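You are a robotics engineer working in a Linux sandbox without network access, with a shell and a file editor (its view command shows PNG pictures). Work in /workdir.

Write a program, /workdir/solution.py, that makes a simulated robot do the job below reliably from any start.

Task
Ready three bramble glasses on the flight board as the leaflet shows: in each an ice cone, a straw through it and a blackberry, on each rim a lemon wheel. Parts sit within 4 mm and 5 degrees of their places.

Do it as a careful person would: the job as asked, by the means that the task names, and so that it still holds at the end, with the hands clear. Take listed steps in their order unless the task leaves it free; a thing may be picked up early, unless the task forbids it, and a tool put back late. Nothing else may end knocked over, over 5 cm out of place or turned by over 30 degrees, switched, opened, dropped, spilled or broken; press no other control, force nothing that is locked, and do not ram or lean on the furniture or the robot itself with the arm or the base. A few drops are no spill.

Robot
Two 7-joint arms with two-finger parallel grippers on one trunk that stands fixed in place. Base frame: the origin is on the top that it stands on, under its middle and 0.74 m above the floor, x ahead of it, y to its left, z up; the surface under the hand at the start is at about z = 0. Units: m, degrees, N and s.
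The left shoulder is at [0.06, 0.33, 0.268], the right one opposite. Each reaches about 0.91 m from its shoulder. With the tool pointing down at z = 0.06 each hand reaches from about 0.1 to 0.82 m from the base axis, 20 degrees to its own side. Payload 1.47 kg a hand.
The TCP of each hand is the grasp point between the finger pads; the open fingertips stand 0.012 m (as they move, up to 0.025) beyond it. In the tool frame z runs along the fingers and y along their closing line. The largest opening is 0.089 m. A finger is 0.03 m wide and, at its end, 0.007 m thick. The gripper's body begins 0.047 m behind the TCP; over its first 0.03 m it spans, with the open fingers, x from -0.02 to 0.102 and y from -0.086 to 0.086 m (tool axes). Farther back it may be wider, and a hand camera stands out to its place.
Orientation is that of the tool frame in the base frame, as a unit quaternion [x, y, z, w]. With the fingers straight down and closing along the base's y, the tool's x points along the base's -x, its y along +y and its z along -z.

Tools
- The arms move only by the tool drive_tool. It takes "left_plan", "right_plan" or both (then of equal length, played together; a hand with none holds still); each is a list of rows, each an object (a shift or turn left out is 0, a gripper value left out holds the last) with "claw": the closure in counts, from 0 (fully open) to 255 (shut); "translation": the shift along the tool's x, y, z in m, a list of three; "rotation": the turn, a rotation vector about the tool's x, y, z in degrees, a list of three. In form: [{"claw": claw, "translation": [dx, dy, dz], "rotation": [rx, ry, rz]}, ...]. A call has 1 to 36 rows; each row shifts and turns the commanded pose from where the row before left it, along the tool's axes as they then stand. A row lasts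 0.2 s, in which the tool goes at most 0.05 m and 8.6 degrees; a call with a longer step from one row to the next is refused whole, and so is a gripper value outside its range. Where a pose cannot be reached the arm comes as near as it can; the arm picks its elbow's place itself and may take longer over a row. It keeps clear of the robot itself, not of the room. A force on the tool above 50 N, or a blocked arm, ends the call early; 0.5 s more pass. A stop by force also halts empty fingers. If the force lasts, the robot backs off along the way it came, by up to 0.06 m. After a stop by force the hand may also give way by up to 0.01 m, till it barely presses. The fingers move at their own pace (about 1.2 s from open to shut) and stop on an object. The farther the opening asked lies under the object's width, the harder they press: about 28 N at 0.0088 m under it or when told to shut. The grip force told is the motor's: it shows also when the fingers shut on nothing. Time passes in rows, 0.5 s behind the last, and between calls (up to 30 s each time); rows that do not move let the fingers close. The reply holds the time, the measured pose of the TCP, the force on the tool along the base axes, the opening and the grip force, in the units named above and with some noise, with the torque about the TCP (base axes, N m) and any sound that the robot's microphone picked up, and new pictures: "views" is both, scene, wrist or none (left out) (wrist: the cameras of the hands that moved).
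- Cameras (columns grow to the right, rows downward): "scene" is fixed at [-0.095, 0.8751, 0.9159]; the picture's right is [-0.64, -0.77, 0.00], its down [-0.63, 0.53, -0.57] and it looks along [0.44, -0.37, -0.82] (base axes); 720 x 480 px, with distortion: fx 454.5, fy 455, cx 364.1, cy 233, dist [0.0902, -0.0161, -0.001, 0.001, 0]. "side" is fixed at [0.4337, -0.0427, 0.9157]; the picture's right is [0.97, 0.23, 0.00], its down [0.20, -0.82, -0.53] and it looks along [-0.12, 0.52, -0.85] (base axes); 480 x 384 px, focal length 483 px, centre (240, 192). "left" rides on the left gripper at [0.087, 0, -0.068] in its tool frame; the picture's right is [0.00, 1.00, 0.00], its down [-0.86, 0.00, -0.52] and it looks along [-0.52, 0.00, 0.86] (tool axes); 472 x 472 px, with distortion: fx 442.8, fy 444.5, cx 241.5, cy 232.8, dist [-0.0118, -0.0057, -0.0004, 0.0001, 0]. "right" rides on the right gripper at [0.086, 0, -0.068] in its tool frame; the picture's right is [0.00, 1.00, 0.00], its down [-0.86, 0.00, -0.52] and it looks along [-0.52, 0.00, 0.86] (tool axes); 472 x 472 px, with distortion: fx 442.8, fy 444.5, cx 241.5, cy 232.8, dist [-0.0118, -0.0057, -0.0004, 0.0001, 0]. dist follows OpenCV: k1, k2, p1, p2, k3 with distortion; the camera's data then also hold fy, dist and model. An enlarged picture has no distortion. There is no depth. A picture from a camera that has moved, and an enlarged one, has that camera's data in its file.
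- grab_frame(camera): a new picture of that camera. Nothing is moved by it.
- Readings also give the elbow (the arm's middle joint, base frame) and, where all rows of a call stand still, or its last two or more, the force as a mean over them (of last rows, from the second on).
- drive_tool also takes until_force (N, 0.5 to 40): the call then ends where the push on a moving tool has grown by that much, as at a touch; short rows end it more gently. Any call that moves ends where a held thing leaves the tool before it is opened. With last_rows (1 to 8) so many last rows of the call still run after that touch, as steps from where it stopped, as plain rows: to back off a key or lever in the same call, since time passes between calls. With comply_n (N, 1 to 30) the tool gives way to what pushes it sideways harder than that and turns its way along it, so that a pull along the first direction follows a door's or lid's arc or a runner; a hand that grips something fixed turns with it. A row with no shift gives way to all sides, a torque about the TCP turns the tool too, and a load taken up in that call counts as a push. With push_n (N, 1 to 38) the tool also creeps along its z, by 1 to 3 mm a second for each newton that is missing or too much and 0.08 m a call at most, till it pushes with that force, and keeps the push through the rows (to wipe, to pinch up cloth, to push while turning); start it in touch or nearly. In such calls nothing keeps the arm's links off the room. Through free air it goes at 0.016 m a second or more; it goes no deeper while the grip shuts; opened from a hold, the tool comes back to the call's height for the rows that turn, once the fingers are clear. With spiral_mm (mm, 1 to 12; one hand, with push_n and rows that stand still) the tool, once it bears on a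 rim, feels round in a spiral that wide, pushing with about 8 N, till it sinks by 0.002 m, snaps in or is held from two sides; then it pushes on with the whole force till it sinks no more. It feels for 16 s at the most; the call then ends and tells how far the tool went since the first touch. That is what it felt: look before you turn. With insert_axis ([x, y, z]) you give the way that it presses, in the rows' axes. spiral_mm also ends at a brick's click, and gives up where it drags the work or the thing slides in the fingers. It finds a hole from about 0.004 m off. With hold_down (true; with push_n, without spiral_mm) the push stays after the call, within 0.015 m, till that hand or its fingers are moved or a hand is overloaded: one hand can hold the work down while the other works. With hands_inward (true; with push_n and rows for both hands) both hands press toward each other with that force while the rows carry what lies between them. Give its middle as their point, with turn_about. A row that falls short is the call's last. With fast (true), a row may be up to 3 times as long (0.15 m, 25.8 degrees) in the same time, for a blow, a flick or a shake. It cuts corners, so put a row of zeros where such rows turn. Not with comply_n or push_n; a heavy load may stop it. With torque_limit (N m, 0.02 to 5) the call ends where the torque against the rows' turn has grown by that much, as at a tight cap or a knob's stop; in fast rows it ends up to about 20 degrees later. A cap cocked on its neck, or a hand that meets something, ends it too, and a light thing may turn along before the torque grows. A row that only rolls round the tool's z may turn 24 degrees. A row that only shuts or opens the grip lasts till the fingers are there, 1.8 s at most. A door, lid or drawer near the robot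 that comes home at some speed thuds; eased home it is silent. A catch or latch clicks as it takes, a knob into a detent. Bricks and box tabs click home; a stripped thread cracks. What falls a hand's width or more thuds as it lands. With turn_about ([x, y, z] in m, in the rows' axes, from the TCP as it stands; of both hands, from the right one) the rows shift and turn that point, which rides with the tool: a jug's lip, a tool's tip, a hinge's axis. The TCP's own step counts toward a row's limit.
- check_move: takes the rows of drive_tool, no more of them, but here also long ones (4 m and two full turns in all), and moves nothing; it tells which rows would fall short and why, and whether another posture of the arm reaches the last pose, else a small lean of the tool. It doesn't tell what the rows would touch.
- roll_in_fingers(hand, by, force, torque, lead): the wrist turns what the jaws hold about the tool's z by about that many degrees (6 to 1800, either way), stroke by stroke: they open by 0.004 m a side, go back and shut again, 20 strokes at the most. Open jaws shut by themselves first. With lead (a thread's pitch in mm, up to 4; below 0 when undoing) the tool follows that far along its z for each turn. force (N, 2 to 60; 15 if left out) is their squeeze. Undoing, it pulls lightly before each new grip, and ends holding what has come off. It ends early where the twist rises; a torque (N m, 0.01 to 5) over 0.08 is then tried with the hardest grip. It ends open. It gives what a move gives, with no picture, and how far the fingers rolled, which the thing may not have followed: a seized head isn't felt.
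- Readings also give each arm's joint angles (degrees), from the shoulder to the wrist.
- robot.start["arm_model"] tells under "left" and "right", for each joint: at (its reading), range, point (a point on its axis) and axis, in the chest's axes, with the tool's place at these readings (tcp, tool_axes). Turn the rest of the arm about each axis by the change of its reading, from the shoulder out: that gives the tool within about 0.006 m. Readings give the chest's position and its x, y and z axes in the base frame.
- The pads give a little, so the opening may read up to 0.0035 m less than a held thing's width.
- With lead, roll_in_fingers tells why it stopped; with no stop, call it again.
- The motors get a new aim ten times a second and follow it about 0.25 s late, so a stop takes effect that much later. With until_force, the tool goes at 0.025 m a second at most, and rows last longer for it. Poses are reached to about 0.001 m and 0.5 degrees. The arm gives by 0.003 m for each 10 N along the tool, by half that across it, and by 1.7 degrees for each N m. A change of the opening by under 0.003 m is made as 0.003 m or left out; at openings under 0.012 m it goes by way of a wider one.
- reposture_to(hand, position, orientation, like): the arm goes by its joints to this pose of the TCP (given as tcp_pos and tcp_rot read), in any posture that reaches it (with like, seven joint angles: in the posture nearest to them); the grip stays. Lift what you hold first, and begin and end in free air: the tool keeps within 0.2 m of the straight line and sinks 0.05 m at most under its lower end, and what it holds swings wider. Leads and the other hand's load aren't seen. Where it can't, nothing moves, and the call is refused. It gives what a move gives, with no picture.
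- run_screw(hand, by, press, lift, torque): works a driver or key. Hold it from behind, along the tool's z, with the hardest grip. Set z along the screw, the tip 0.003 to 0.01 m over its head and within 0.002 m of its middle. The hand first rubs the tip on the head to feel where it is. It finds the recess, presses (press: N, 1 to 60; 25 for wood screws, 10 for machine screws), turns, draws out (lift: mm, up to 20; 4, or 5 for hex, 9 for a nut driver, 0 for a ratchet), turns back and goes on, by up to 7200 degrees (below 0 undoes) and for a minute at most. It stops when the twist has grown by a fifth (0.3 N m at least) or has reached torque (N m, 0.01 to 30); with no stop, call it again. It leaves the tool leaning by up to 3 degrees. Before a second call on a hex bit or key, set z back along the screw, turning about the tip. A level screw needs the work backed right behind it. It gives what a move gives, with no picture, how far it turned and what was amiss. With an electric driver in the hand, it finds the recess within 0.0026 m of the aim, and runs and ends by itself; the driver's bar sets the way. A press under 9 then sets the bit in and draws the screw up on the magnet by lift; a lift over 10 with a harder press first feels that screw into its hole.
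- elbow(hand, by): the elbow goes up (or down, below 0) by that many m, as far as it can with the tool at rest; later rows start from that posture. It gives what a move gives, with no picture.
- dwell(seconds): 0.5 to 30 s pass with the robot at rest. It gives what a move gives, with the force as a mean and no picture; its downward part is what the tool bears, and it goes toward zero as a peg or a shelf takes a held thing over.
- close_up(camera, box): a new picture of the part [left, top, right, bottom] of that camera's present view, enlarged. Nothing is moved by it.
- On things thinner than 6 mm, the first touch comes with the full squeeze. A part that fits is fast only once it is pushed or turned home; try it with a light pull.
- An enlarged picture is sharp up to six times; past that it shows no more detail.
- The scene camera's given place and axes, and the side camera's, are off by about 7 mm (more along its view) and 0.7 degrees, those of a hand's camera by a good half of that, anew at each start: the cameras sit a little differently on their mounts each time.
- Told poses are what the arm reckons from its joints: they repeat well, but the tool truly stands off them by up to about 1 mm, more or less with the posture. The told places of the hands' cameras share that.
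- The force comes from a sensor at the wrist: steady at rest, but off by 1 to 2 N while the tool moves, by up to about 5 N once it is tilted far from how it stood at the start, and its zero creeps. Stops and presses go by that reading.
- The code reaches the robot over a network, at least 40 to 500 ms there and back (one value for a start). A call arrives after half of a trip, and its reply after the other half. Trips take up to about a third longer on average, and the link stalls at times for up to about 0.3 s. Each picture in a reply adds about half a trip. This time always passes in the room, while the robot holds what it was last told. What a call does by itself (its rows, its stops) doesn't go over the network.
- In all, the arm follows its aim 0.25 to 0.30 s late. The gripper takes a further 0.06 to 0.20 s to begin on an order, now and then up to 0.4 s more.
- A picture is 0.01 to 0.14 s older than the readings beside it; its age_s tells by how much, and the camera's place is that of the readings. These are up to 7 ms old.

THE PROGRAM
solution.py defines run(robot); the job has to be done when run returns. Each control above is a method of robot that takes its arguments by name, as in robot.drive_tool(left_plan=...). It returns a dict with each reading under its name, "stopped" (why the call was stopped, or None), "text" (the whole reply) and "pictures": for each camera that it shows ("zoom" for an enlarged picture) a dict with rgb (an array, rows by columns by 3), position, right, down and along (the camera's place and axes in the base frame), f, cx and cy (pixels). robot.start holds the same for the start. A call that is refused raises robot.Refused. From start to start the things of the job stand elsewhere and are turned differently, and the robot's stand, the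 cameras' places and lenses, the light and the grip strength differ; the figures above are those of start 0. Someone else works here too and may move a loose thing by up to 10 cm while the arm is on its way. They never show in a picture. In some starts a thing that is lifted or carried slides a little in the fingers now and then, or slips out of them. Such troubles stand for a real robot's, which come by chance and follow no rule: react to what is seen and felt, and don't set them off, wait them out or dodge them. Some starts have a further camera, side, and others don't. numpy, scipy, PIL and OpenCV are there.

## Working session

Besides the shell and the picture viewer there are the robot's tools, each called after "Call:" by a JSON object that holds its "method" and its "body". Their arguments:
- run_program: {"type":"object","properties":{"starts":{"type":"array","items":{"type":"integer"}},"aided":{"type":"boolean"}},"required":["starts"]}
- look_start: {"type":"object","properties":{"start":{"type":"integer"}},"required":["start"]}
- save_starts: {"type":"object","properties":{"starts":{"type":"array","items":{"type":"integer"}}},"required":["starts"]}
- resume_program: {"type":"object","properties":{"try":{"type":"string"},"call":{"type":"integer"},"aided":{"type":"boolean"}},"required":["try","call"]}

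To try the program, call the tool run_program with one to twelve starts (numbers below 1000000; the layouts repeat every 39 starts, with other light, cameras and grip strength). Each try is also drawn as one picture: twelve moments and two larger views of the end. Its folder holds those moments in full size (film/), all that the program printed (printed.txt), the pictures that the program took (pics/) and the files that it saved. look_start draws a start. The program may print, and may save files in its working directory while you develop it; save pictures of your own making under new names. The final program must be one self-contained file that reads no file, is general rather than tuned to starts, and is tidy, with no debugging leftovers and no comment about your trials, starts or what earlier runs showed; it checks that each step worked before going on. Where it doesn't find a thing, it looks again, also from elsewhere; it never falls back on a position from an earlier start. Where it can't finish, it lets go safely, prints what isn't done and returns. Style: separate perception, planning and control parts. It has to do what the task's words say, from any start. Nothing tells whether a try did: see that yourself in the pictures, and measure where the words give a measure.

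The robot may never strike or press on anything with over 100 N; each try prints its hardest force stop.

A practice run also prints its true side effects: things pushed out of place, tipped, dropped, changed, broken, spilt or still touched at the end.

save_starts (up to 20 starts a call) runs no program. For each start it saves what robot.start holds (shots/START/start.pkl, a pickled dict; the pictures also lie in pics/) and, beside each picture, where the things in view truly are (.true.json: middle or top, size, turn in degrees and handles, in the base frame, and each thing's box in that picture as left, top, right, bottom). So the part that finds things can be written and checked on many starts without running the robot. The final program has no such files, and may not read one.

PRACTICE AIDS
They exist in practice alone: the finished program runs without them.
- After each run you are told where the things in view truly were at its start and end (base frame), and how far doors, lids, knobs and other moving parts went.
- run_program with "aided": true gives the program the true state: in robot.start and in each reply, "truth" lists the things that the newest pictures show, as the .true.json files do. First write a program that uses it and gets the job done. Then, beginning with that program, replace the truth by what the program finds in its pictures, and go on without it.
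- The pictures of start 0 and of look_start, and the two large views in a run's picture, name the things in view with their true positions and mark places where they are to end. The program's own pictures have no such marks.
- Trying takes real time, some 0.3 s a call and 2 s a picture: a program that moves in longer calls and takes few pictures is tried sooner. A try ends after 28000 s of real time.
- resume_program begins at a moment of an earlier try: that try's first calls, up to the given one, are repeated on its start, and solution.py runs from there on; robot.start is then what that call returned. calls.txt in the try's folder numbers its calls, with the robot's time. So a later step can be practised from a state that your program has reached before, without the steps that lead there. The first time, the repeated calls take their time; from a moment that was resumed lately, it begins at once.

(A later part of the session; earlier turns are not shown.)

```bash
cd /workdir && cat > dev/l.sh <<'E'
#!/bin/bash
# one line per step
for d in "$@"; do for r in /workdir/runs/$d*; do echo "## $(basename $r)"; grep -E "==|MISFIT|ease|spiral|SETBACK in (take|put|put_back|install|settle|ease)|FINAL|end t|!!|DROP|Error|UNDONE|again" $r/log.txt | python3 -c "
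import sys,re
out=''
for l in sys.stdin:
    n,l=l[:5].strip(),re.sub(r'\s+',' ',l[5:].strip()).replace('[ ','[').replace(' ]',']')
    if l.startswith('=='): out+='\n'+n+' '+re.sub(r' t=.*','',l[3:])+':'
    elif l.startswith('FINAL') or l.startswith('end'): out+='\n'+l
    elif l.startswith('MISFIT'): out+=' '+re.sub(r'MISFIT [a-z ]+','',l)
    elif l.startswith('spiral'): out+=' spiral'
    else: out+=' <'+n+' '+l.replace('SETBACK in ','').replace('Setback ','')[:70]+'>'
print(out)"; done; done
E
chmod +x dev/l.sh; dev/l.sh 039
```

```text
## 039_start1

72 glass -1: <83 take Missing a glass was not found> [-0.1 -0.8 -0.1] 0
135 glass 0: spiral [-1.9 -0.2 -0.1] 0
173 glass 1: [-0.3 0.2 -0.1] 0
209 ice cone -1: [-0.4 -0.1 -0.3] 0
248 ice cone 0: [-1.1 0.2 -0.3] 0
287 ice cone 1: [-0.5 -0.7 -0.3] 0
326 straw -1: [-0.5 -0.5 0.2] 1
365 straw 0: [-0.4 -1. -0.2] 0
405 straw 1: [-0.1 -1.5 -0.2] 0
448 lemon wheel -1: [-0.3 -0.6 -0.] 0
492 lemon wheel 0: [0.8 -0.2 -0.1] 0
534 lemon wheel 1: [-0.1 -0.5 -0.2] 0
574 blackberry -1: [1.8 2.6 5.1] 0 <618 ease 4.1> <623 v145 ease_cone standing ice cone q 0.49 sh 0.66 moved [1.1 -0.8 0.] ti> [1.3 3. 1.5] 0
637 blackberry 0: [0.8 0.8 4.1] 0 <695 ease 3.3> <700 v156 ease_cone standing ice cone q 0.53 sh 0.64 moved [0.6 -0.5 0.] ti> [0.2 0.4 -0.5] 0
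713 blackberry 1: <766 put the arm finds no way there> <797 put the arm finds no way there> <836 put Missing a glass was not found> <874 put the arm finds no way there> <938 put a blackberry does not go into its place> <977 put Missing a glass was not found>
end t=1489 cpu 59
FINAL glass [0 -2 0] 0 [-1 -1 0] 0 [0 -1 0] 0
FINAL ice cone [2 -2 0] 0 [-2 -2 0] 0 [2 -2 0] 0
FINAL straw [2 -3 0] 0 [-1 -3 0] 0 [2 -3 0] 0
FINAL lemon wheel [0 -2 0] 3/-0 [-1 -2 0] 3/1 [-1 -1 0] 3/1
FINAL blackberry [3 2 1] 30/10 [0 -1 0] 28/-0 [0 0 39] 0/-11
## 039_start8

66 glass 1: spiral [-2.6 -1.2 0.3] 0
103 glass 0: <114 take Missing a glass was not found> <150 put Missing a flight board was not found> <168 v52 find_board_again standing flight board q 0.32 sh 1.00 moved [-0.7 > <168 board again [285.3 80.3 9.]> <191 put Missing a flight board was not found> <209 v62 find_board_again standing flight board q 0.33 sh 1.00 moved [-0.7 > <209 board again [285.3 80.4 9.]> <232 put Missing a flight board was not found> <250 v72 find_board_again standing flight board q 0.33 sh 1.00 moved [-0.7 > <250 board again [285.3 80.4 9.]> <273 put Missing a flight board was not found> <291 v82 find_board_again standing flight board q 0.32 sh 1.00 moved [-0.2 > <291 board again [285.8 80.3 9.]> <314 put Missing a flight board was not found> <332 v92 find_board_again standing flight board q 0.32 sh 1.00 moved [-0.6 > <332 board again [285.4 80.3 9.]>
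332 glass -1: [0.7 -1.7 0.2] 0
369 ice cone 1: [-1. 0.4 0.2] 0
408 ice cone -1: [-1. -0.4 0.4] 0
447 straw 1: [1.5 -0.6 -0.4] 0
488 straw -1: [-1.1 -0.5 -0.4] 0
529 lemon wheel 1: [0.8 -1.1 0.4] 0
567 lemon wheel -1: [0.5 -0.5 0.3] 1
607 blackberry 1: [-0.3 0.5 1.2] 0
695 blackberry -1: <768 put a blackberry does not go into its place> <856 put a blackberry does not go into its place> <913 put Missing a glass was not found> <985 put a blackberry does not go into its place> <1036 put Missing a glass was not found> <1119 put a blackberry does not go into its place>
end t=1383 cpu 60
FINAL glass [0 -1 0] 0 [9 109 0] 0 [-1 -1 0] 0
FINAL ice cone [1 -2 0] 0 [9 109 0] 0 [-1 -1 0] 0
FINAL straw [0 -2 0] 0 [10 108 0] 0 [0 -2 0] 0
FINAL lemon wheel [1 -1 0] 3/-0 [10 108 0] 3/-0 [1 -1 0] 3/-0
FINAL blackberry [-1 -4 40] 0/27 [10 109 1] 18/2 [0 -1 1] 18/2
```

```bash
cd /workdir && wc -l parts/*.py && cat parts/00_head.py parts/10_geometry.py
```

```text
   61 parts/00_head.py
  115 parts/10_geometry.py
  127 parts/20_view.py
  130 parts/22_search.py
  238 parts/23_fit.py
  108 parts/24_find.py
   78 parts/26_scene.py
  340 parts/30_planning.py
  127 parts/35_handling.py
  231 parts/40_control.py
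  388 parts/50_job.py
 1943 total
"""Readies three bramble glasses on the flight board, in the order that the leaflet shows.

Parts of this file: measures, geometry, perception, planning, control, and the job itself.
Lengths are in m, angles in rad unless a name says otherwise; places are in the base frame.
"""
import copy
from contextlib import suppress
from dataclasses import dataclass, field, replace

import cv2
import numpy as np
from scipy import ndimage
from scipy.optimize import least_squares
from scipy.spatial import ConvexHull
from scipy.spatial.transform import Rotation

# ======================================================================================
# Measures of the parts, and their places according to the leaflet
# ======================================================================================

BOARD_LENGTH, BOARD_WIDTH, BOARD_TOP = 0.33, 0.11, 0.018
SEAT_PITCH, SEAT_RADIUS, SEAT_FLOOR = 0.11, 0.0372, 0.011
GLASS_HEIGHT, RIM_RADIUS, LIP_RADIUS = 0.096, 0.0396, 0.0012
CONE_HEIGHT, CONE_FOOT_RADIUS, CONE_TOP_RADIUS = 0.1, 0.028, 0.0108
FUNNEL_RADIUS, FUNNEL_DEPTH, CONE_BORE = 0.0062, 0.005, 0.004
STRAW_LENGTH, STRAW_RADIUS, STRAW_BORE = 0.16, 0.003, 0.0024
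WHEEL_RADIUS, WHEEL_THICKNESS, SLOT_END = 0.021, 0.007, 0.002
BERRY_AXES = np.array([0.011, 0.0095, 0.009])

RIM_HEIGHT = SEAT_FLOOR + GLASS_HEIGHT      # of a seated glass
WEDGE_RATIO = 4.4       # a berry between cone and glass sinks this many times as far as the cone moves away
CONE_LEAD = 0.002       # a cone is first set this far toward the berry's side
TOLERANCE, ANGLE_TOLERANCE = 0.004, np.radians(5)


@dataclass(frozen=True, eq=False)
class Kind:
    """A kind of part. Its own z is up when it stands; the origin is its middle."""
    name: str
    stock_height: float     # of its middle, where it is laid out
    pitch: float            # between neighbours in their holder
    final_height: float     # of its middle, when it is in place
    offset: float           # of its place from the glass's axis
    bearing: float          # of its place, from the board's long axis
    posts: tuple            # upright cylinders that cover it: x, radius, top
    balls: tuple            # balls that cover it: x, z, radius


BOARD = Kind("flight board", 0.009, 0.0, 0.009, 0.0, 0.0, (), ())
GLASS = Kind("glass", 0.048, 0.14, 0.059, 0.0, 0.0, ((0, 0.041, 0.048),), ((0, -0.026, 0.043), (0, 0.026, 0.046)))
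CONE = Kind("ice cone", 0.054, 0.09, 0.076, 0.0, 0.0,
            ((0, 0.0125, 0.05), (0, 0.0155, 0.04), (0, 0.021, 0.022), (0, 0.029, -0.01)),
            ((0, -0.037, 0.031), (0, 0, 0.024), (0, 0.035, 0.017)))
STRAW = Kind("straw", 0.088, 0.045, 0.106, 0.0, 0.0, ((0, 0.004, 0.08),),
             tuple((0, z, 0.005) for z in np.arange(-0.077, 0.08, 0.014)))
WHEEL = Kind("lemon wheel", 0.032, 0.045, 0.105, RIM_RADIUS, np.radians(34.4),
             tuple((x, 0.005, top) for x, top in ((-0.017, 0.015), (-0.008, 0.021), (0, 0.021), (0.008, 0.021),
                                                  (0.017, 0.015))), ((0, 0, 0.021),))
BERRY = Kind("blackberry", 0.013, 0.046, 0.085, 0.027, np.radians(241.5), ((0, 0.011, 0.009),), ((0, 0, 0.011),))
KINDS = (GLASS, CONE, STRAW, WHEEL, BERRY)      # in the leaflet's order

# ======================================================================================
# Geometry
# ======================================================================================

UP = np.array([0.0, 0.0, 1.0])


def plane_rotation(angle, i, j):
    angle = np.asarray(angle, float)
    m = np.zeros(angle.shape + (3, 3))
    m[..., 3 - i - j, 3 - i - j] = 1
    m[..., i, i] = m[..., j, j] = np.cos(angle)
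    m[..., j, i] = np.sin(angle)
    m[..., i, j] = -np.sin(angle)
    return m


def rot_y(angle):
    return plane_rotation(angle, 2, 0)


def rot_z(angle):
    return plane_rotation(angle, 0, 1)


def rotvec_of(matrix):
    return Rotation.from_matrix(matrix).as_rotvec()


def matrix_of(rotvec):
    return Rotation.from_rotvec(rotvec).as_matrix()


def wrap(angle, period=2 * np.pi):
    return (angle + period / 2) % period - period / 2


def unit(v):
    return v / np.linalg.norm(v, axis=-1, keepdims=True)


def heading(angle):
    """The level unit vector(s) at this bearing."""
    return np.stack([np.cos(angle), np.sin(angle), np.zeros_like(angle, float)], -1)


def bearing(v):
    return np.arctan2(v[..., 1], v[..., 0])


def at_height(point, z):
    return np.array([point[0], point[1], z])


def level_distance(a, b):
    return float(np.hypot(a[0] - b[0], a[1] - b[1]))


def tool_axes(camera_bearing, lean=0.0):
    """Fingers down, the camera toward `camera_bearing`, the wrist leaning that way by `lean`."""
    return rot_z(camera_bearing) @ rot_y(lean) @ np.diag([1.0, -1.0, -1.0])


@dataclass(eq=False)
class Pose:
    pos: np.ndarray
    rot: np.ndarray

    def __matmul__(self, other):
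        return Pose(self.pos + self.rot @ other.pos, self.rot @ other.rot)

    def inverse(self):
        return Pose(-self.pos @ self.rot, self.rot.T)

    def apply(self, points):
        return self.pos + np.asarray(points) @ self.rot.T

    def shifted(self, by):
        return Pose(self.pos + by, self.rot)

    @property
    def yaw(self):
        return float(bearing(self.rot[:, 0]))

    @property
    def tilt(self):
        return float(np.arccos(np.clip(self.rot[2, 2], -1, 1)))


def standing(pos, yaw=0.0):
    return Pose(np.asarray(pos, float), rot_z(yaw))


@dataclass(eq=False)
class Part:
    kind: Kind
    pose: Pose

    @property
    def pos(self):
        return self.pose.pos

    def balls(self):
        shape = np.array(self.kind.balls)
        return np.c_[self.pose.apply(shape[:, [0, 0, 1]] * [1, 0, 1]), shape[:, 2]]

    def posts(self):
        if self.pose.tilt > 0.2:
            balls = self.balls()
            return np.c_[balls[:, :2], balls[:, 3], balls[:, 2] + balls[:, 3]]
        shape = np.array(self.kind.posts)
        tops = self.pose.apply(shape[:, [0, 0, 2]] * [1, 0, 1])
        return np.c_[tops[:, :2], shape[:, 1], tops[:, 2]]
```

```bash
cd /workdir && cat parts/50_job.py
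```

```text
# ======================================================================================
# The job: getting to know the table
# ======================================================================================

PARKED = np.radians([-75, -20, 0, 110, 0, 90, 0.0])     # the right arm, out of the left one's way
TABLE = ((-0.05, -0.55), (0.68, 1.08))                  # corners of the stretch that is searched
LEAST_BOARD_SCORE = 0.6


class Scout:
    """Looks round with the hand camera and keeps the scene up to date."""

    def __init__(self, arm):
        self.arm, self.hand, self.scene, self.room = arm, arm.hand, arm.scene, arm.scene.room

    def survey(self):
        scene, camera = self.scene, self.hand.camera
        views = self.find_wall() + self.sweep()
        learn_wood(camera, views)
        self.room.measure(views)
        scene.set_board(Part(BOARD, self.find_board(views)))
        glasses = [Part(GLASS, standing(place))
                   for score, place in search(GLASS, views, Grid(*TABLE), GLASS.stock_height, 0.005)[:3] if score > 0.3]
        round_board = self.look_round_board()
        calibrate(camera, views + round_board, [scene.board] + glasses)
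        for kind in KINDS:
            guesses = find_standing(kind, views, Grid(*TABLE), self.room, [kind.stock_height])
            self.take_stock(kind, [part.pos for part in guesses])
        self.room.clutter_y = min([part.pos[1] for part in scene.stock]
                                  + [station.seat[1] for station in scene.stations]) - 0.06
        for glass in scene.stocked(GLASS)[:1]:
            close = self.look_twice(at_height(glass.pos, GLASS_HEIGHT), 0.2)
            calibrate(camera, views + round_board + close, [scene.board] + scene.stocked(GLASS))

    def find_wall(self):
        """Looks to the left, farther and farther, till the table is seen to end."""
        centres, radii = arm_balls(self.hand.side, self.hand.posture[None], hand_balls(self.hand.opening))
        self.room.wall_y = max(self.room.wall_y, (centres[0, :, 1] + radii).max() + 0.015)
        views = []
        for _ in range(4):
            before = self.room.wall_y
            views.append(self.arm.look_at((0.3, min(before + 0.12, 0.9), 0), (0.55, 0.6), (0.55, 0.7)))
            learn_wood(self.hand.camera, views)
            self.room.measure(views)
            if self.room.wall_y < before + 0.03:
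                break
        return views

    def spots(self, pitch):
        """Places all over the stretch of table where the job's things may be, in the order of a sweep."""
        xs = np.linspace(0.18, 0.42, round(0.24 / pitch) + 1)
        ys = self.room.wall_y - 0.16 - np.arange(0, 0.73, pitch)
        return [np.array([x, y, 0.0]) for row, y in enumerate(ys) for x in xs[::(-1) ** row]]

    def sweep(self, distance=0.48):
        views = []
        for spot in self.spots(0.24):
            with suppress(Setback):
                views.append(self.arm.look_at(spot, (distance, distance + 0.06)))
        return views

    def find_board(self, views):
        for distance in (0.42, 0.54, None):
            score, pose = search_board(views, Grid(*TABLE, 0.004)) if views else (0, None)
            if score > LEAST_BOARD_SCORE:
                return pose
            if distance:
                views = self.sweep(distance)
        raise Missing(BOARD)

    def find_board_again(self):
        board = self.scene.board
        views = self.look_twice(board.pos, 0.5)
        found = self.find_board(views)
        found = standing(found.pos, board.pose.yaw + wrap(found.yaw - board.pose.yaw, np.pi))
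        views += self.look_twice(found.pos, 0.4)
        self.scene.move_board(fit_standing(Part(BOARD, found), views, 0.005).pose)

    def look_round_board(self):
        """Views of the board from several sides and heights."""
        middle = (self.scene.board.pos + self.scene.stations[-1].seat) / 2
        outward, views = bearing(middle - SHOULDER[self.hand.side]), []
        for turn, height, lean in ((-110, 0.22, 0), (0, 0.22, 0), (110, 0.22, 0), (45, 0.14, -20), (-45, 0.3, -20)):
            stands = [Stand(tool_axes(outward + np.radians(turn + off), np.radians(lean)), [middle + (height + up) * UP],
                            cost=abs(off) / 30 + 10 * up) for off in (0, -20, 20, -40, 40) for up in (0, 0.05, 0.1)]
            with suppress(Setback):
                self.arm.go_to_best(stands)
                views.append(self.hand.view())
        return views

    def look_twice(self, spot, distance, slants=(0.3, 0.15, 0.5), sides=(None, None)):
        """Views of the spot from two sides, or as many as the arm can get."""
        views = []
        for side in sides:
            with suppress(Setback):
                views.append(self.arm.look_at(spot, distance * np.array([1, 1.2, 1.45]), slants, side, *views))
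        return views

    def take_stock(self, kind, guesses):
        """Finds the parts of this kind that are not on the board, looking at the guessed places first."""
        scene, found, visited = self.scene, [], []
        wanted = len(scene.stations) - len(scene.placed(kind))
        for spot in guesses + self.spots(0.18):
            if len(found) >= wanted:
                break
            if any(level_distance(spot, other) < APART[kind] for other in visited + [part.pos for part in found]):
                continue
            visited.append(spot)
            views = self.look_twice(at_height(spot, kind.stock_height), 0.33)
            grid = Grid(spot[:2] - 0.2, spot[:2] + 0.2)
            for part in find_standing(kind, views, grid, self.room, [kind.stock_height]) if views else []:
                if all(level_distance(part.pos, other.pos) > APART[kind] for other in found + scene.placed(kind)):
                    fit = fit_resting(part, views, 0.001)
                    if fit.confirms(kind):
                        found.append(Part(kind, fit.pose))
        scene.stock = [part for part in scene.stock if part.kind is not kind] + found[:wanted]

    def inspect(self, station, kinds):
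        """Measures these parts of the station from two sides, and from farther off if one does not show.

        Heights are counted from the glass's rim. Returns the parts that were not seen."""
        scene, glass = self.scene, station.parts[GLASS]
        unseen = [station.parts[kind] for kind in kinds]
        side = scene.yaw + kinds[-1].bearing
        sides = (side - 1.1, side + 1.1) if kinds[-1].offset else (None, None)
        for distance, slants in ((0.22, (0.45, 0.3, 0.6)), (0.28, (0.3, 0.15, 0.7))):
            views = self.look_twice(at_height(station.seat, 0.11), distance, slants, sides)

            def measured(fit_of, part):
                return fit_of(part, [view.among(scene.hiding(part)) for view in views], 0.003)

            board = measured(fit_standing, scene.board) if GLASS in kinds else None
            if board and board.confirms(BOARD):
                scene.move_board(board.pose)
            rim = measured(fit_freely, glass)
            if not rim.confirms(GLASS):
                continue
            level = 0.0 if glass in unseen else GLASS.final_height - rim.pose.pos[2]
            glass.pose = rim.pose.shifted(level * UP)
            for part in list(unseen):
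                fit = rim if part is glass else measured(fit_freely, part)
                if fit.confirms(part.kind):
                    part.pose = fit.pose.shifted(level * UP)
                    unseen.remove(part)
            if not unseen:
                break
        return unseen


# ======================================================================================
# The job: taking a part and putting it in its place
# ======================================================================================

class Handler:
    """Takes parts up and puts them down, looking and feeling at each stage."""

    def __init__(self, arm):
        self.arm, self.hand, self.scene = arm, arm.hand, arm.scene
        self.load = None        # the held part
        self.held = None        # its pose in the tool frame
        self.origin = None      # its pose before it was taken

    @staticmethod
    def receivers(kind, station):
        """What the fingers may come close to when they work on a part of this kind at the station."""
        return [station.parts.get(GLASS), station.base(kind)]

    def hover(self, tool, height):
        self.hand.settle_at(tool.pos + height * UP, tool.rot)

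    def sight(self, part, spread, view):
        """Measures where a resting part stands; it has to be there."""
        others = self.scene.hiding(part) + ([self.load] if self.load else [])
        fit = fit_standing(part, [view.among(others)], spread)
        if not fit.confirms(part.kind):
            raise Missing(part.kind)
        if part is self.scene.board:
            self.scene.move_board(fit.pose)
        part.pose = fit.pose

    def sight_load(self, view):
        """Measures how the held part sits in the fingers now."""
        load = self.load
        load.pose = view.tool @ self.held
        fit = fit_held(load, view.among(self.scene.hiding(load)))
        if fit.confirms(load.kind):
            load.pose, self.held = fit.pose, view.tool.inverse() @ fit.pose

    def close(self, grip):
        """Closes the fingers; tells whether they hold something of the right width."""
        hand = self.hand
        if grip.asks:
            hand.close_on(grip.asks, grip.squeeze)
        else:
            hand.close_gently(*grip.holds, grip.squeeze)
        return grip.holds[0] < hand.opening < grip.holds[1] + 0.001 and hand.squeeze > grip.squeeze / 2

    def take(self, part, station):
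        hand, kind, grip = self.hand, part.kind, GRIPS[part.kind]
        hand.set_opening(grip.wide)
        place_space = self.arm.space([part] + self.receivers(kind, station))
        pick_space = place_space if station.parts.get(kind) is part else self.arm.space([part])
        grasp = self.arm.travel(plan_pick(part, self.scene.places(kind, station), pick_space, place_space, hand.posture)).note
        for rise, spread in zip(grip.rises, (0.003, 0.0015)):
            self.hover(part.pose @ grasp, rise)
            self.sight(part, spread, hand.view())
        tool = part.pose @ grasp
        self.hover(tool, grip.rises[-1])
        if (hand.feel_toward(tool.pos, 3) and hand.pos[2] > tool.pos[2] + 0.004) or not self.close(grip):
            raise Missing(kind)
        fit = fit_gripped(part, hand.view().among(self.scene.hiding(part)))
        self.scene.forget(part)
        self.load, self.origin = part, part.pose
        self.held = hand.pose.inverse() @ (fit.pose if fit.confirms(kind) else part.pose)
        hand.move(hand.pos + grip.rises[0] * UP, speed=0.1)
        self.sight_load(hand.view())

    def put(self, station):
        hand, part = self.hand, self.load
        kind, grip = part.kind, GRIPS[part.kind]
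        stands = place_stands(kind, self.scene.places(kind, station), self.held.inverse())
        chosen = self.arm.go_to_best(stands, grip.loose, self.receivers(kind, station), part).note

        def place():
            return min(self.scene.places(kind, station), key=lambda pose: np.linalg.norm(pose.rot - chosen.rot))

        def goal():
            return release_pose(kind, place(), self.held.inverse())

        for trial in (0, 0.0015, -0.0015):
            view = hand.view()
            self.sight_load(view)
            self.sight(station.base(kind), 0.0025, view)
            self.hover(goal(), grip.descents[-1])
            view = hand.view()
            self.sight_load(view)
            if kind is not GLASS:
                self.sight(station.base(kind), 0.001, view)
            if self.lower(goal().shifted(trial * grip_axes(view)[0])):
                part.pose, station.parts[kind] = place(), part
                self.let_go(grip.loose, 0.07)
                return
            hand.move(at_height(hand.pos, goal().pos[2] + grip.descents[0]), speed=0.1)
        raise Setback(f"a {kind.name} does not go into its place")

    def lower(self, tool):
        """Lowers the load from just over its place till it rests; tells whether it has gone all the way."""
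        hand, kind = self.hand, self.load.kind
        self.hover(tool, GRIPS[kind].descents[-1])
        if kind is BERRY:
            hand.feel_toward(tool.pos, 3, 0.015)
            return hand.pos[2] < tool.pos[2] + 0.004
        hand.feel_toward(tool.pos - 0.006 * UP, 3, 0.015)
        if kind is GLASS and hand.pos[2] > tool.pos[2] + 0.003:
            hand.feel_round(6, 0.005)
        if kind is CONE and hand.pos[2] < tool.pos[2] + 0.006:
            hand.settle_at(at_height(tool.pos, hand.pos[2] + 0.0003), tool.rot, 0.02)
        return hand.pos[2] < tool.pos[2] + (0.003 if kind is GLASS else 0.006)

    def let_go(self, opening, rise):
        self.hand.set_opening(opening)
        self.load = None
        self.hand.move(self.hand.pos + rise * UP, speed=0.1)

    def put_back(self):
        hand, part, grip = self.hand, self.load, GRIPS[self.load.kind]
        part.pose = hand.pose @ self.held
        tool = self.origin @ self.held.inverse()
        self.arm.go_to_best([Stand(tool.rot, [tool.pos + grip.rises[0] * UP, tool.pos])], grip.wide, load=part)
        self.sight_load(hand.view())
        tool = self.origin @ self.held.inverse()
        self.hover(tool, grip.rises[0])
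        hand.feel_toward(tool.pos - 0.003 * UP, 3)
        part.pose = self.origin
        self.scene.stock.append(part)
        self.let_go(grip.wide, grip.rises[0])

    def ease_cone(self, station, sink):
        """Shifts the cone away from the berry that rides on its flank, so that the berry sinks by about this much."""
        hand, cone, berry = self.hand, station.parts[CONE], station.parts[BERRY]
        hand.set_opening(CONE_TIP.wide)
        stand = self.arm.go_to_best(cone_tip_stands(cone, berry), without=[cone, berry, station.parts[GLASS]])
        before = cone.pos
        with suppress(Missing):
            self.sight(cone, 0.001, hand.view())
        tool = Pose(stand.path[-1] + cone.pos - before, stand.rot)
        self.hover(tool, CONE_TIP.rises[-1])
        if not hand.feel_toward(tool.pos, 3) and self.close(CONE_TIP):
            shift = sink / WEDGE_RATIO * heading(bearing(cone.pos - berry.pos))
            hand.move(hand.pos + shift, speed=0.002)
            for part in (cone, station.parts.get(STRAW)):
                if part:
                    part.pose = part.pose.shifted(shift)
            berry.pose = berry.pose.shifted(-sink * UP)
        self.let_go(CONE_TIP.loose, CONE_TIP.rises[0])


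# ======================================================================================
# The job: its steps, their checks, and what is done after a setback
# ======================================================================================

CLOSE_ENOUGH = {GLASS: 0.0045, CONE: 0.0013, STRAW: 0.0035, WHEEL: 0.003, BERRY: 0.002}


class Job:
    ATTEMPTS = 6

    def __init__(self, robot):
        rig, self.scene = Rig(robot), Scene()
        self.hand, spare = Hand(rig, "left"), Hand(rig, "right")
        self.arm, self.spare_arm = Arm(self.hand, spare, self.scene), Arm(spare, self.hand, self.scene)
        self.scout, self.handler = Scout(self.arm), Handler(self.arm)

    def run(self):
        self.spare_arm.travel([Stand(None, [], posture=PARKED)])
        self.scout.survey()
        self.scene.direction = min((0.0, np.pi), key=self.effort)
        for kind in KINDS:
            for station in self.scene.stations:
                if station.base(kind) and (kind is not BERRY or CONE in station.parts):
                    self.install(kind, station)
        self.hand.set_opening(FULL_OPENING)
        self.arm.look_at(self.scene.board.pos + 0.1 * UP, (0.42, 0.48))

    def effort(self, direction):
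        """How hard the garnish would be to place with the leaflet's long axis in this direction."""
        scene = self.scene
        total, yaw = 0.0, scene.board.pose.yaw + direction
        for kind in (WHEEL, BERRY):
            for station in scene.stations:
                part = self.nearest(kind, station)
                if part is None:
                    continue
                built = [Part(k, final_poses(k, s.seat, yaw)[0]).posts() for s in scene.stations
                         for k in KINDS[:KINDS.index(kind)] if (k, s) != (GLASS, station)]
                others = [p.posts() for p in scene.stocked(WHEEL) + scene.stocked(BERRY) if p is not part]
                space = replace(self.arm.space(), posts=np.vstack(built + others))
                options = plan_pick(part, final_poses(kind, station.seat, yaw), space, space, self.hand.posture)
                total += options[0].cost if options else 30
        return total

    def nearest(self, kind, station):
        return min(self.scene.stocked(kind), key=lambda part: level_distance(part.pos, station.seat), default=None)

    def install(self, kind, station):
        """Works at one step till it is seen to be done, or till the attempts are used up."""
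        for _ in range(self.ATTEMPTS):
            try:
                if self.attempt(kind, station):
                    return
            except Setback as setback:
                self.recover(kind, setback)

    def attempt(self, kind, station):
        """Brings a part, or corrects the one that is there; tells whether nothing more is to be done about it."""
        part = station.parts.get(kind) or self.nearest(kind, station)
        if part is None:
            return True
        if kind is BERRY and kind in station.parts:
            self.handler.ease_cone(station, 0.8 * self.scene.misfit(part, station)[0][2])
        else:
            self.handler.take(part, station)
            self.handler.put(station)
        if self.scout.inspect(station, [kind]):
            self.scene.forget(part)
            raise Missing(kind)
        shift, angle = self.scene.misfit(part, station)
        if kind is BERRY:
            return shift[2] < CLOSE_ENOUGH[kind]
        if kind is CONE:
            return level_distance(shift, (0, 0)) < CLOSE_ENOUGH[kind] and abs(shift[2]) < TOLERANCE
        return np.linalg.norm(shift) < CLOSE_ENOUGH[kind] and angle < 1.4 * ANGLE_TOLERANCE

    def recover(self, kind, setback):
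        """Empties the hand and finds again what has gone astray."""
        handler, last_seen = self.handler, self.hand.pos
        if handler.load and not isinstance(setback, Dropped):
            handler.put_back()
        else:
            handler.let_go(GRIPS[kind].wide, 0.03)
        if isinstance(setback, Missing) and setback.kind is BOARD:
            self.scout.find_board_again()
        elif isinstance(setback, Dropped) or (isinstance(setback, Missing) and setback.kind is kind):
            self.scout.take_stock(kind, [last_seen] + [part.pos for part in self.scene.stocked(kind)])


def run(robot):
    Job(robot).run()
```

```bash
cd /workdir && cat parts/35_handling.py parts/40_control.py
```

```text
@dataclass(frozen=True)
class Grip:
    """How the fingers take a kind of part."""
    height: float       # of the point that the pads cover, in the part's frame
    bite: float         # how far the fingertips reach past that point
    wide: float         # the opening on the way in
    asks: tuple         # the openings to ask for, one after the other, till the squeeze is enough
    squeeze: float      # in N
    holds: tuple        # the least and the greatest opening at which the fingers rest on the part
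    loose: float        # the opening that lets go
    rises: tuple        # over the pick, from where the hand looks at the part: first and last
    descents: tuple     # over the place, likewise
    leans: tuple        # in degrees, the preferred one first
    aside: float = 0.0  # leaning fingers shift by this times the lean's sine, to keep their lower corners high


GRIPS = {
    GLASS: Grip(0.032, 0.012, FULL_OPENING, (0.07,), 10, (0.075, 0.084), FULL_OPENING, (0.11, 0.04), (0.11, 0.015),
                (0, -15, 15, -30, 30, -42)),
    CONE: Grip(0.040, 0.013, 0.05, (0.0,), 10, (0.022, 0.036), 0.036, (0.11, 0.035), (0.1, 0.012),
               (0, -15, 15, -30, 30)),
    STRAW: Grip(0.065, 0.015, 0.026, (0.0052, 0.0045, 0.0045, 0.0045), 2, (0.005, 0.0075), 0.016, (0.085, 0.04),
                (0.135, 0.108), (0, -15, 15, -30, 30, -45)),
    WHEEL: Grip(0.0055, 0.0, 0.024, (0.007,) + (0.0063,) * 6, 1.2, (0.0064, 0.009), 0.014, (0.09, 0.028), (0.06, 0.028),
                (0, -15, 15, -30, 30, 45, -45)),
    BERRY: Grip(0.0, 0.004, 0.036, (), 0.45, (0.0165, 0.0229), 0.028, (0.09, 0.028), (0.06, 0.012),
                (0, -15, 15, -30, 30, 45, -45), aside=0.014),
}
CONE_TIP = Grip(0.0465, 0.003, 0.033, (0.02,), 5, (0.02, 0.028), 0.033, (0.085, 0.015), (), (0, -15, 15, -30, 30, 45, -45))


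def grasp_of(grip, turn, lean):
    """The tool's pose in the part's frame."""
    rot = tool_axes(turn, lean)
    offset = [-grip.aside * np.sin(lean), 0, grip.bite - fingertip_reach(np.mean(grip.holds))]
    return Pose(grip.height * UP + rot @ offset, rot)


def grasp_turns(part):
    """The bearings of the camera, in the part's frame, from which the part can be taken."""
    if part.kind is WHEEL:
        return np.array([0, np.pi])
    if part.kind is BERRY:
        return np.array([0.5, -0.5]) * np.pi
    return np.radians(np.arange(0.0, 360, 15))


def final_poses(kind, centre, board_yaw):
    """The poses that the leaflet allows for a part in the glass whose axis is at `centre`."""
    direction = board_yaw + kind.bearing
    pos = at_height(centre, kind.final_height) + kind.offset * heading(direction)
    if kind is WHEEL:
        return [standing(pos, direction + turn) for turn in (0, np.pi)]
    if kind is BERRY:
        return [standing(pos, direction + turn) for turn in (np.pi / 2, -np.pi / 2)]
    return [standing(pos, direction + turn) for turn in np.radians(np.arange(0.0, 360, 15))]


def release_pose(kind, final, grasp):
    """The tool's pose at which a part is let go.

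    The fingers do not fit between cone and glass: they stay over the rim, and a berry drops the last bit."""
    tool = final @ grasp
    if kind is BERRY:
        corners = tool.apply([[x, 0, fingertip_reach(GRIPS[kind].holds[1])] for x in (-0.015, 0.015)])
        return tool.shifted((RIM_HEIGHT + 0.0015 - corners[:, 2].min()) * UP)
    return tool


def pick_stands(part, lean):
    stands = []
    for turn in grasp_turns(part):
        grasp = grasp_of(GRIPS[part.kind], turn, lean)
        tool = part.pose @ grasp
        stands.append(Stand(tool.rot, [tool.pos + GRIPS[part.kind].rises[0] * UP, tool.pos], note=grasp))
    return stands


def place_stands(kind, finals, grasp):
    stands = []
    for final in finals:
        tool = release_pose(kind, final, grasp)
        stands.append(Stand(tool.rot, [tool.pos + GRIPS[kind].descents[0] * UP, tool.pos], note=final))
    return stands


def plan_pick(part, finals, pick_space, place_space, now):
    """Stands to take the part from, such that it can be put in its place afterwards; the best first."""
    grip, options = GRIPS[part.kind], []
    for rank, lean in enumerate(np.radians(grip.leans)):
        penalty = 0.5 * abs(lean) + 0.02 * rank
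        if options and options[0].cost < penalty + 1.2:
            break
        picks = best_stands(pick_space, pick_stands(part, lean), hand_balls(grip.wide), now)
        if not picks:
            continue
        places = best_stands(place_space, place_stands(part.kind, finals, picks[0].note), hand_balls(grip.loose),
                             picks[0].posture, count=1)
        options += [replace(pick, cost=pick.cost + place.cost + penalty) for pick in picks for place in places]
        options.sort(key=lambda stand: stand.cost)
    return options


def cone_tip_stands(cone, berry):
    """Stands to pinch a cone's top from, round its straw, such that closing does not push it toward the berry."""
    frame, stands = standing(cone.pos, bearing(berry.pos - cone.pos)), []
    for turn in (0, np.pi):
        for lean in np.radians(CONE_TIP.leans):
            tool = frame @ grasp_of(CONE_TIP, turn, lean)
            stands.append(Stand(tool.rot, [tool.pos + CONE_TIP.rises[0] * UP, tool.pos], cost=abs(lean)))
    return stands


def look_stands(point, distances, slants, turns, toward=None):
    """Stands from which the camera looks at the point, standing off the vertical by `slants` toward `turns`."""
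    stands = []
    for rank, distance in enumerate(distances):
        for slant in slants:
            for turn in turns:
                rot = tool_axes(turn, slant - CAMERA_SLANT)
                along = rot @ [-np.sin(CAMERA_SLANT), 0, np.cos(CAMERA_SLANT)]
                place = point - distance * along - rot @ CAMERA_IN_TOOL
                cost = 0.5 * rank + 2 * abs(slant - slants[0]) + (0 if toward is None else 2 - 2 * np.cos(turn - toward))
                stands.append(Stand(rot, [place], cost))
    return stands


# ======================================================================================
# Control: one arm with its gripper and camera
# ======================================================================================

class Setback(Exception):
    """A step did not go as planned."""


class Refusal(Setback):
    """The robot has refused a call; nothing has moved."""


class Dropped(Setback):
    """The held part has left the fingers."""


class Missing(Setback):
    """A thing is not where it was believed to be."""

    def __init__(self, kind):
        super().__init__(f"a {kind.name} was not found")
        self.kind = kind


class Rig:
    """The robot and its newest readings."""

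    def __init__(self, robot):
        self.robot, self.reply = robot, robot.start

    def call(self, control, **arguments):
        try:
            reply = getattr(self.robot, control)(**arguments)
        except self.robot.Refused as refusal:
            raise Refusal(f"{control} was refused: {refusal}") from None
        self.reply = {**self.reply, **reply}
        if "left the tool" in (reply.get("stopped") or ""):
            raise Dropped("the part has slipped out of the fingers")
        return reply


class Hand:
    MAX_ROWS, ROW_TIME = 36, 0.2

    def __init__(self, rig, side):
        self.rig, self.side = rig, side
        self.camera = Camera()

    def reading(self, name):
        return np.array(self.rig.reply[f"{self.side}_{name}"], float)

    @property
    def pos(self):
        return self.reading("tcp_pos")

    @property
    def rot(self):
        return Rotation.from_quat(self.reading("tcp_rot")).as_matrix()

    @property
    def pose(self):
        return Pose(self.pos, self.rot)

    @property
    def posture(self):
        return np.radians(self.reading("joint angles"))

    @property
    def opening(self):
        return float(self.reading("opening"))

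    @property
    def squeeze(self):
        return float(self.reading("finger_force"))

    def drive(self, rows, **options):
        """Plays the rows; returns why they were stopped, or None."""
        for first in range(0, len(rows), self.MAX_ROWS):
            plan = {f"{self.side}_plan": rows[first:first + self.MAX_ROWS]}
            stopped = self.rig.call("drive_tool", **plan, **options)["stopped"]
            if stopped:
                return stopped
        return None

    def rows_through(self, poses, speed):
        """Rows along straight lines through the poses, easing in and out of each."""
        rows, pos, rot = [], self.pos, self.rot
        for goal, goal_rot in poses:
            shift, turn = goal - pos, rotvec_of(rot.T @ goal_rot)
            count = int(np.ceil(max(np.linalg.norm(shift) / (speed * self.ROW_TIME), np.linalg.norm(turn) / 0.13, 1)))
            shares = np.r_[0.5, np.ones(count - 1), 0.5] if count > 1 else np.ones(1)
            for share in shares / shares.sum():
                rows.append({"translation": (share * shift @ rot).tolist(),
                             "rotation": np.degrees(share * turn).tolist()})
                rot = rot @ matrix_of(share * turn)
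            pos = goal
        return rows

    def move_through(self, poses, speed=0.15):
        stopped = self.drive(self.rows_through(poses, speed))
        if stopped:
            raise Setback(f"the {self.side} hand was stopped: {stopped}")

    def move(self, pos, rot=None, speed=0.15):
        self.move_through([(pos, self.rot if rot is None else rot)], speed)

    def settle_at(self, pos, rot, speed=0.1):
        """Moves, and trims what is left of the error."""
        for _ in range(3):
            self.move(pos, rot, speed)
            if np.linalg.norm(self.pos - pos) < 0.0003 and np.linalg.norm(rotvec_of(self.rot.T @ rot)) < 0.002:
                return
        if np.linalg.norm(self.pos - pos) > 0.002:
            raise Setback(f"the {self.side} hand does not reach its aim")

    def feel_toward(self, pos, force, speed=0.02):
        """Moves till the push on the tool has grown by `force`; tells whether it has."""
        return bool(self.drive(self.rows_through([(pos, self.rot)], speed), until_force=force))

    def feel_round(self, force, reach):
        """Pushes down and feels round in a spiral for the hollow that the held part has just missed."""
        self.drive([{}] * 3, push_n=force, spiral_mm=1000 * reach, insert_axis=(-UP @ self.rot).tolist())

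    @staticmethod
    def claw(opening):
        return float(255 * (1 - np.clip(opening / FULL_OPENING, 0, 1)))

    def set_opening(self, opening):
        self.drive([{"claw": self.claw(opening)}])
        return self.opening

    def close_on(self, asks, enough):
        """Asks for one opening after the other till the squeeze is enough, so that soft parts are not dented."""
        for count, ask in enumerate(asks):
            if count:
                self.set_opening(max(ask + 0.006, 0.013))   # small changes of the opening are not carried out
            self.set_opening(ask)
            if self.squeeze >= enough:
                return

    def close_gently(self, narrowest, widest, enough):
        """Closes on a soft part whose width lies between these two.

        The jaws come to rest only at steps a millimetre apart, and press hard on a thing that is a whole step wider.
        So each try goes to a step just under the last opening that was too wide; where none lies, the jaws are
        turned round in mid-stroke, which shifts the steps."""
        step, wide, too_wide = 0.001, widest + 0.013, widest
        for _ in range(60):
            rests = np.array([self.set_opening(wide - less) for less in (0.001, 0.005, 0.009, 0.004)])
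            phase = np.angle(np.exp(2j * np.pi * rests / step).mean()) / (2 * np.pi)
            aim = step * (np.floor(too_wide / step - 0.2 - phase) + phase)
            if aim > too_wide - 0.75 * step:
                self.set_opening(aim + 0.35 * step)
                if self.squeeze >= enough or aim < narrowest:
                    return
                too_wide = aim
            self.drive([{"claw": self.claw(wide - 0.01 * (k % 2 == 0)), "translation": [0, 0, 0.0002 * (-1) ** k]}
                        for k in range(6)])

    def reposture(self, posture):
        origins, axes = link_frames(self.side, posture)
        reply = self.rig.call("reposture_to", hand=self.side, position=origins[6].tolist(),
                              orientation=Rotation.from_matrix(axes[6]).as_quat().tolist(),
                              like=np.degrees(posture).tolist())
        if reply["stopped"]:
            raise Setback(f"the {self.side} arm was stopped: {reply['stopped']}")

    def can_reach(self, poses):
        rows = self.rows_through(poses, 0.2)[:self.MAX_ROWS]
        return "fall short" not in self.rig.call("check_move", **{f"{self.side}_plan": rows})["text"]

    def view(self):
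        picture = self.rig.call("grab_frame", camera=self.side)["pictures"][self.side]
        return View(self.camera, picture, self.pose, self.opening)


class Arm:
    """Takes a hand from stand to stand, clear of everything that the scene knows of."""

    def __init__(self, hand, other, scene):
        self.hand, self.other, self.scene = hand, other, scene

    def space(self, without=()):
        centres, radii = arm_balls(self.other.side, self.other.posture[None], hand_balls(self.other.opening))
        return Space(self.hand.side, self.scene.room, self.scene.posts(without), np.c_[centres[0], radii])

    def travel(self, stands, load=None):
        """Goes to the first of the stands that there is a way to, and returns it. `load` is the held Part."""
        hand, balls, upright = self.hand, hand_balls(self.hand.opening), None
        if load:
            balls = np.vstack([balls, Part(load.kind, hand.pose.inverse() @ load.pose).balls()])
            upright = hand.rot.T @ UP
        for stand in stands:
            route = plan_route(self.space([load]), hand.posture, stand.posture, balls, upright)
            if route is None:
                continue
            try:
                for goal in route:
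                    for posture in hops(hand.side, hand.posture, goal):
                        self.hop(posture)
            except Refusal:
                continue
            if len(stand.path) < 2 or hand.can_reach([(place, stand.rot) for place in stand.path]):
                return stand
        raise Setback("the arm finds no way there")

    def hop(self, posture):
        """A short move by the joints; close to its own body the robot takes it only as rows."""
        hand = self.hand
        try:
            hand.reposture(posture)
        except Refusal:
            origins, axes = link_frames(hand.side, np.linspace(hand.posture, posture, 4)[1:])
            poses = list(zip(origins[:, 6], axes[:, 6]))
            if not hand.can_reach(poses):
                raise
            hand.move_through(poses)

    def go_to_best(self, stands, opening=None, without=(), load=None):
        balls = hand_balls(opening or self.hand.opening)
        return self.travel(best_stands(self.space(without), stands, balls, self.hand.posture), load)

    def look_at(self, point, distances, slants=(0.0, 0.25, 0.5), toward=None, unlike=None):
        """A view of the point, if possible from the bearing `toward`; with `unlike`, from another side than that view."""
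        turns = np.radians(np.arange(0.0, 360, 30))
        if unlike:
            turns = turns[np.cos(turns - bearing(unlike.tool.rot[:, 0])) < 0.3]
        self.go_to_best(look_stands(np.asarray(point, float), distances, slants, turns, toward))
        return self.hand.view()
```

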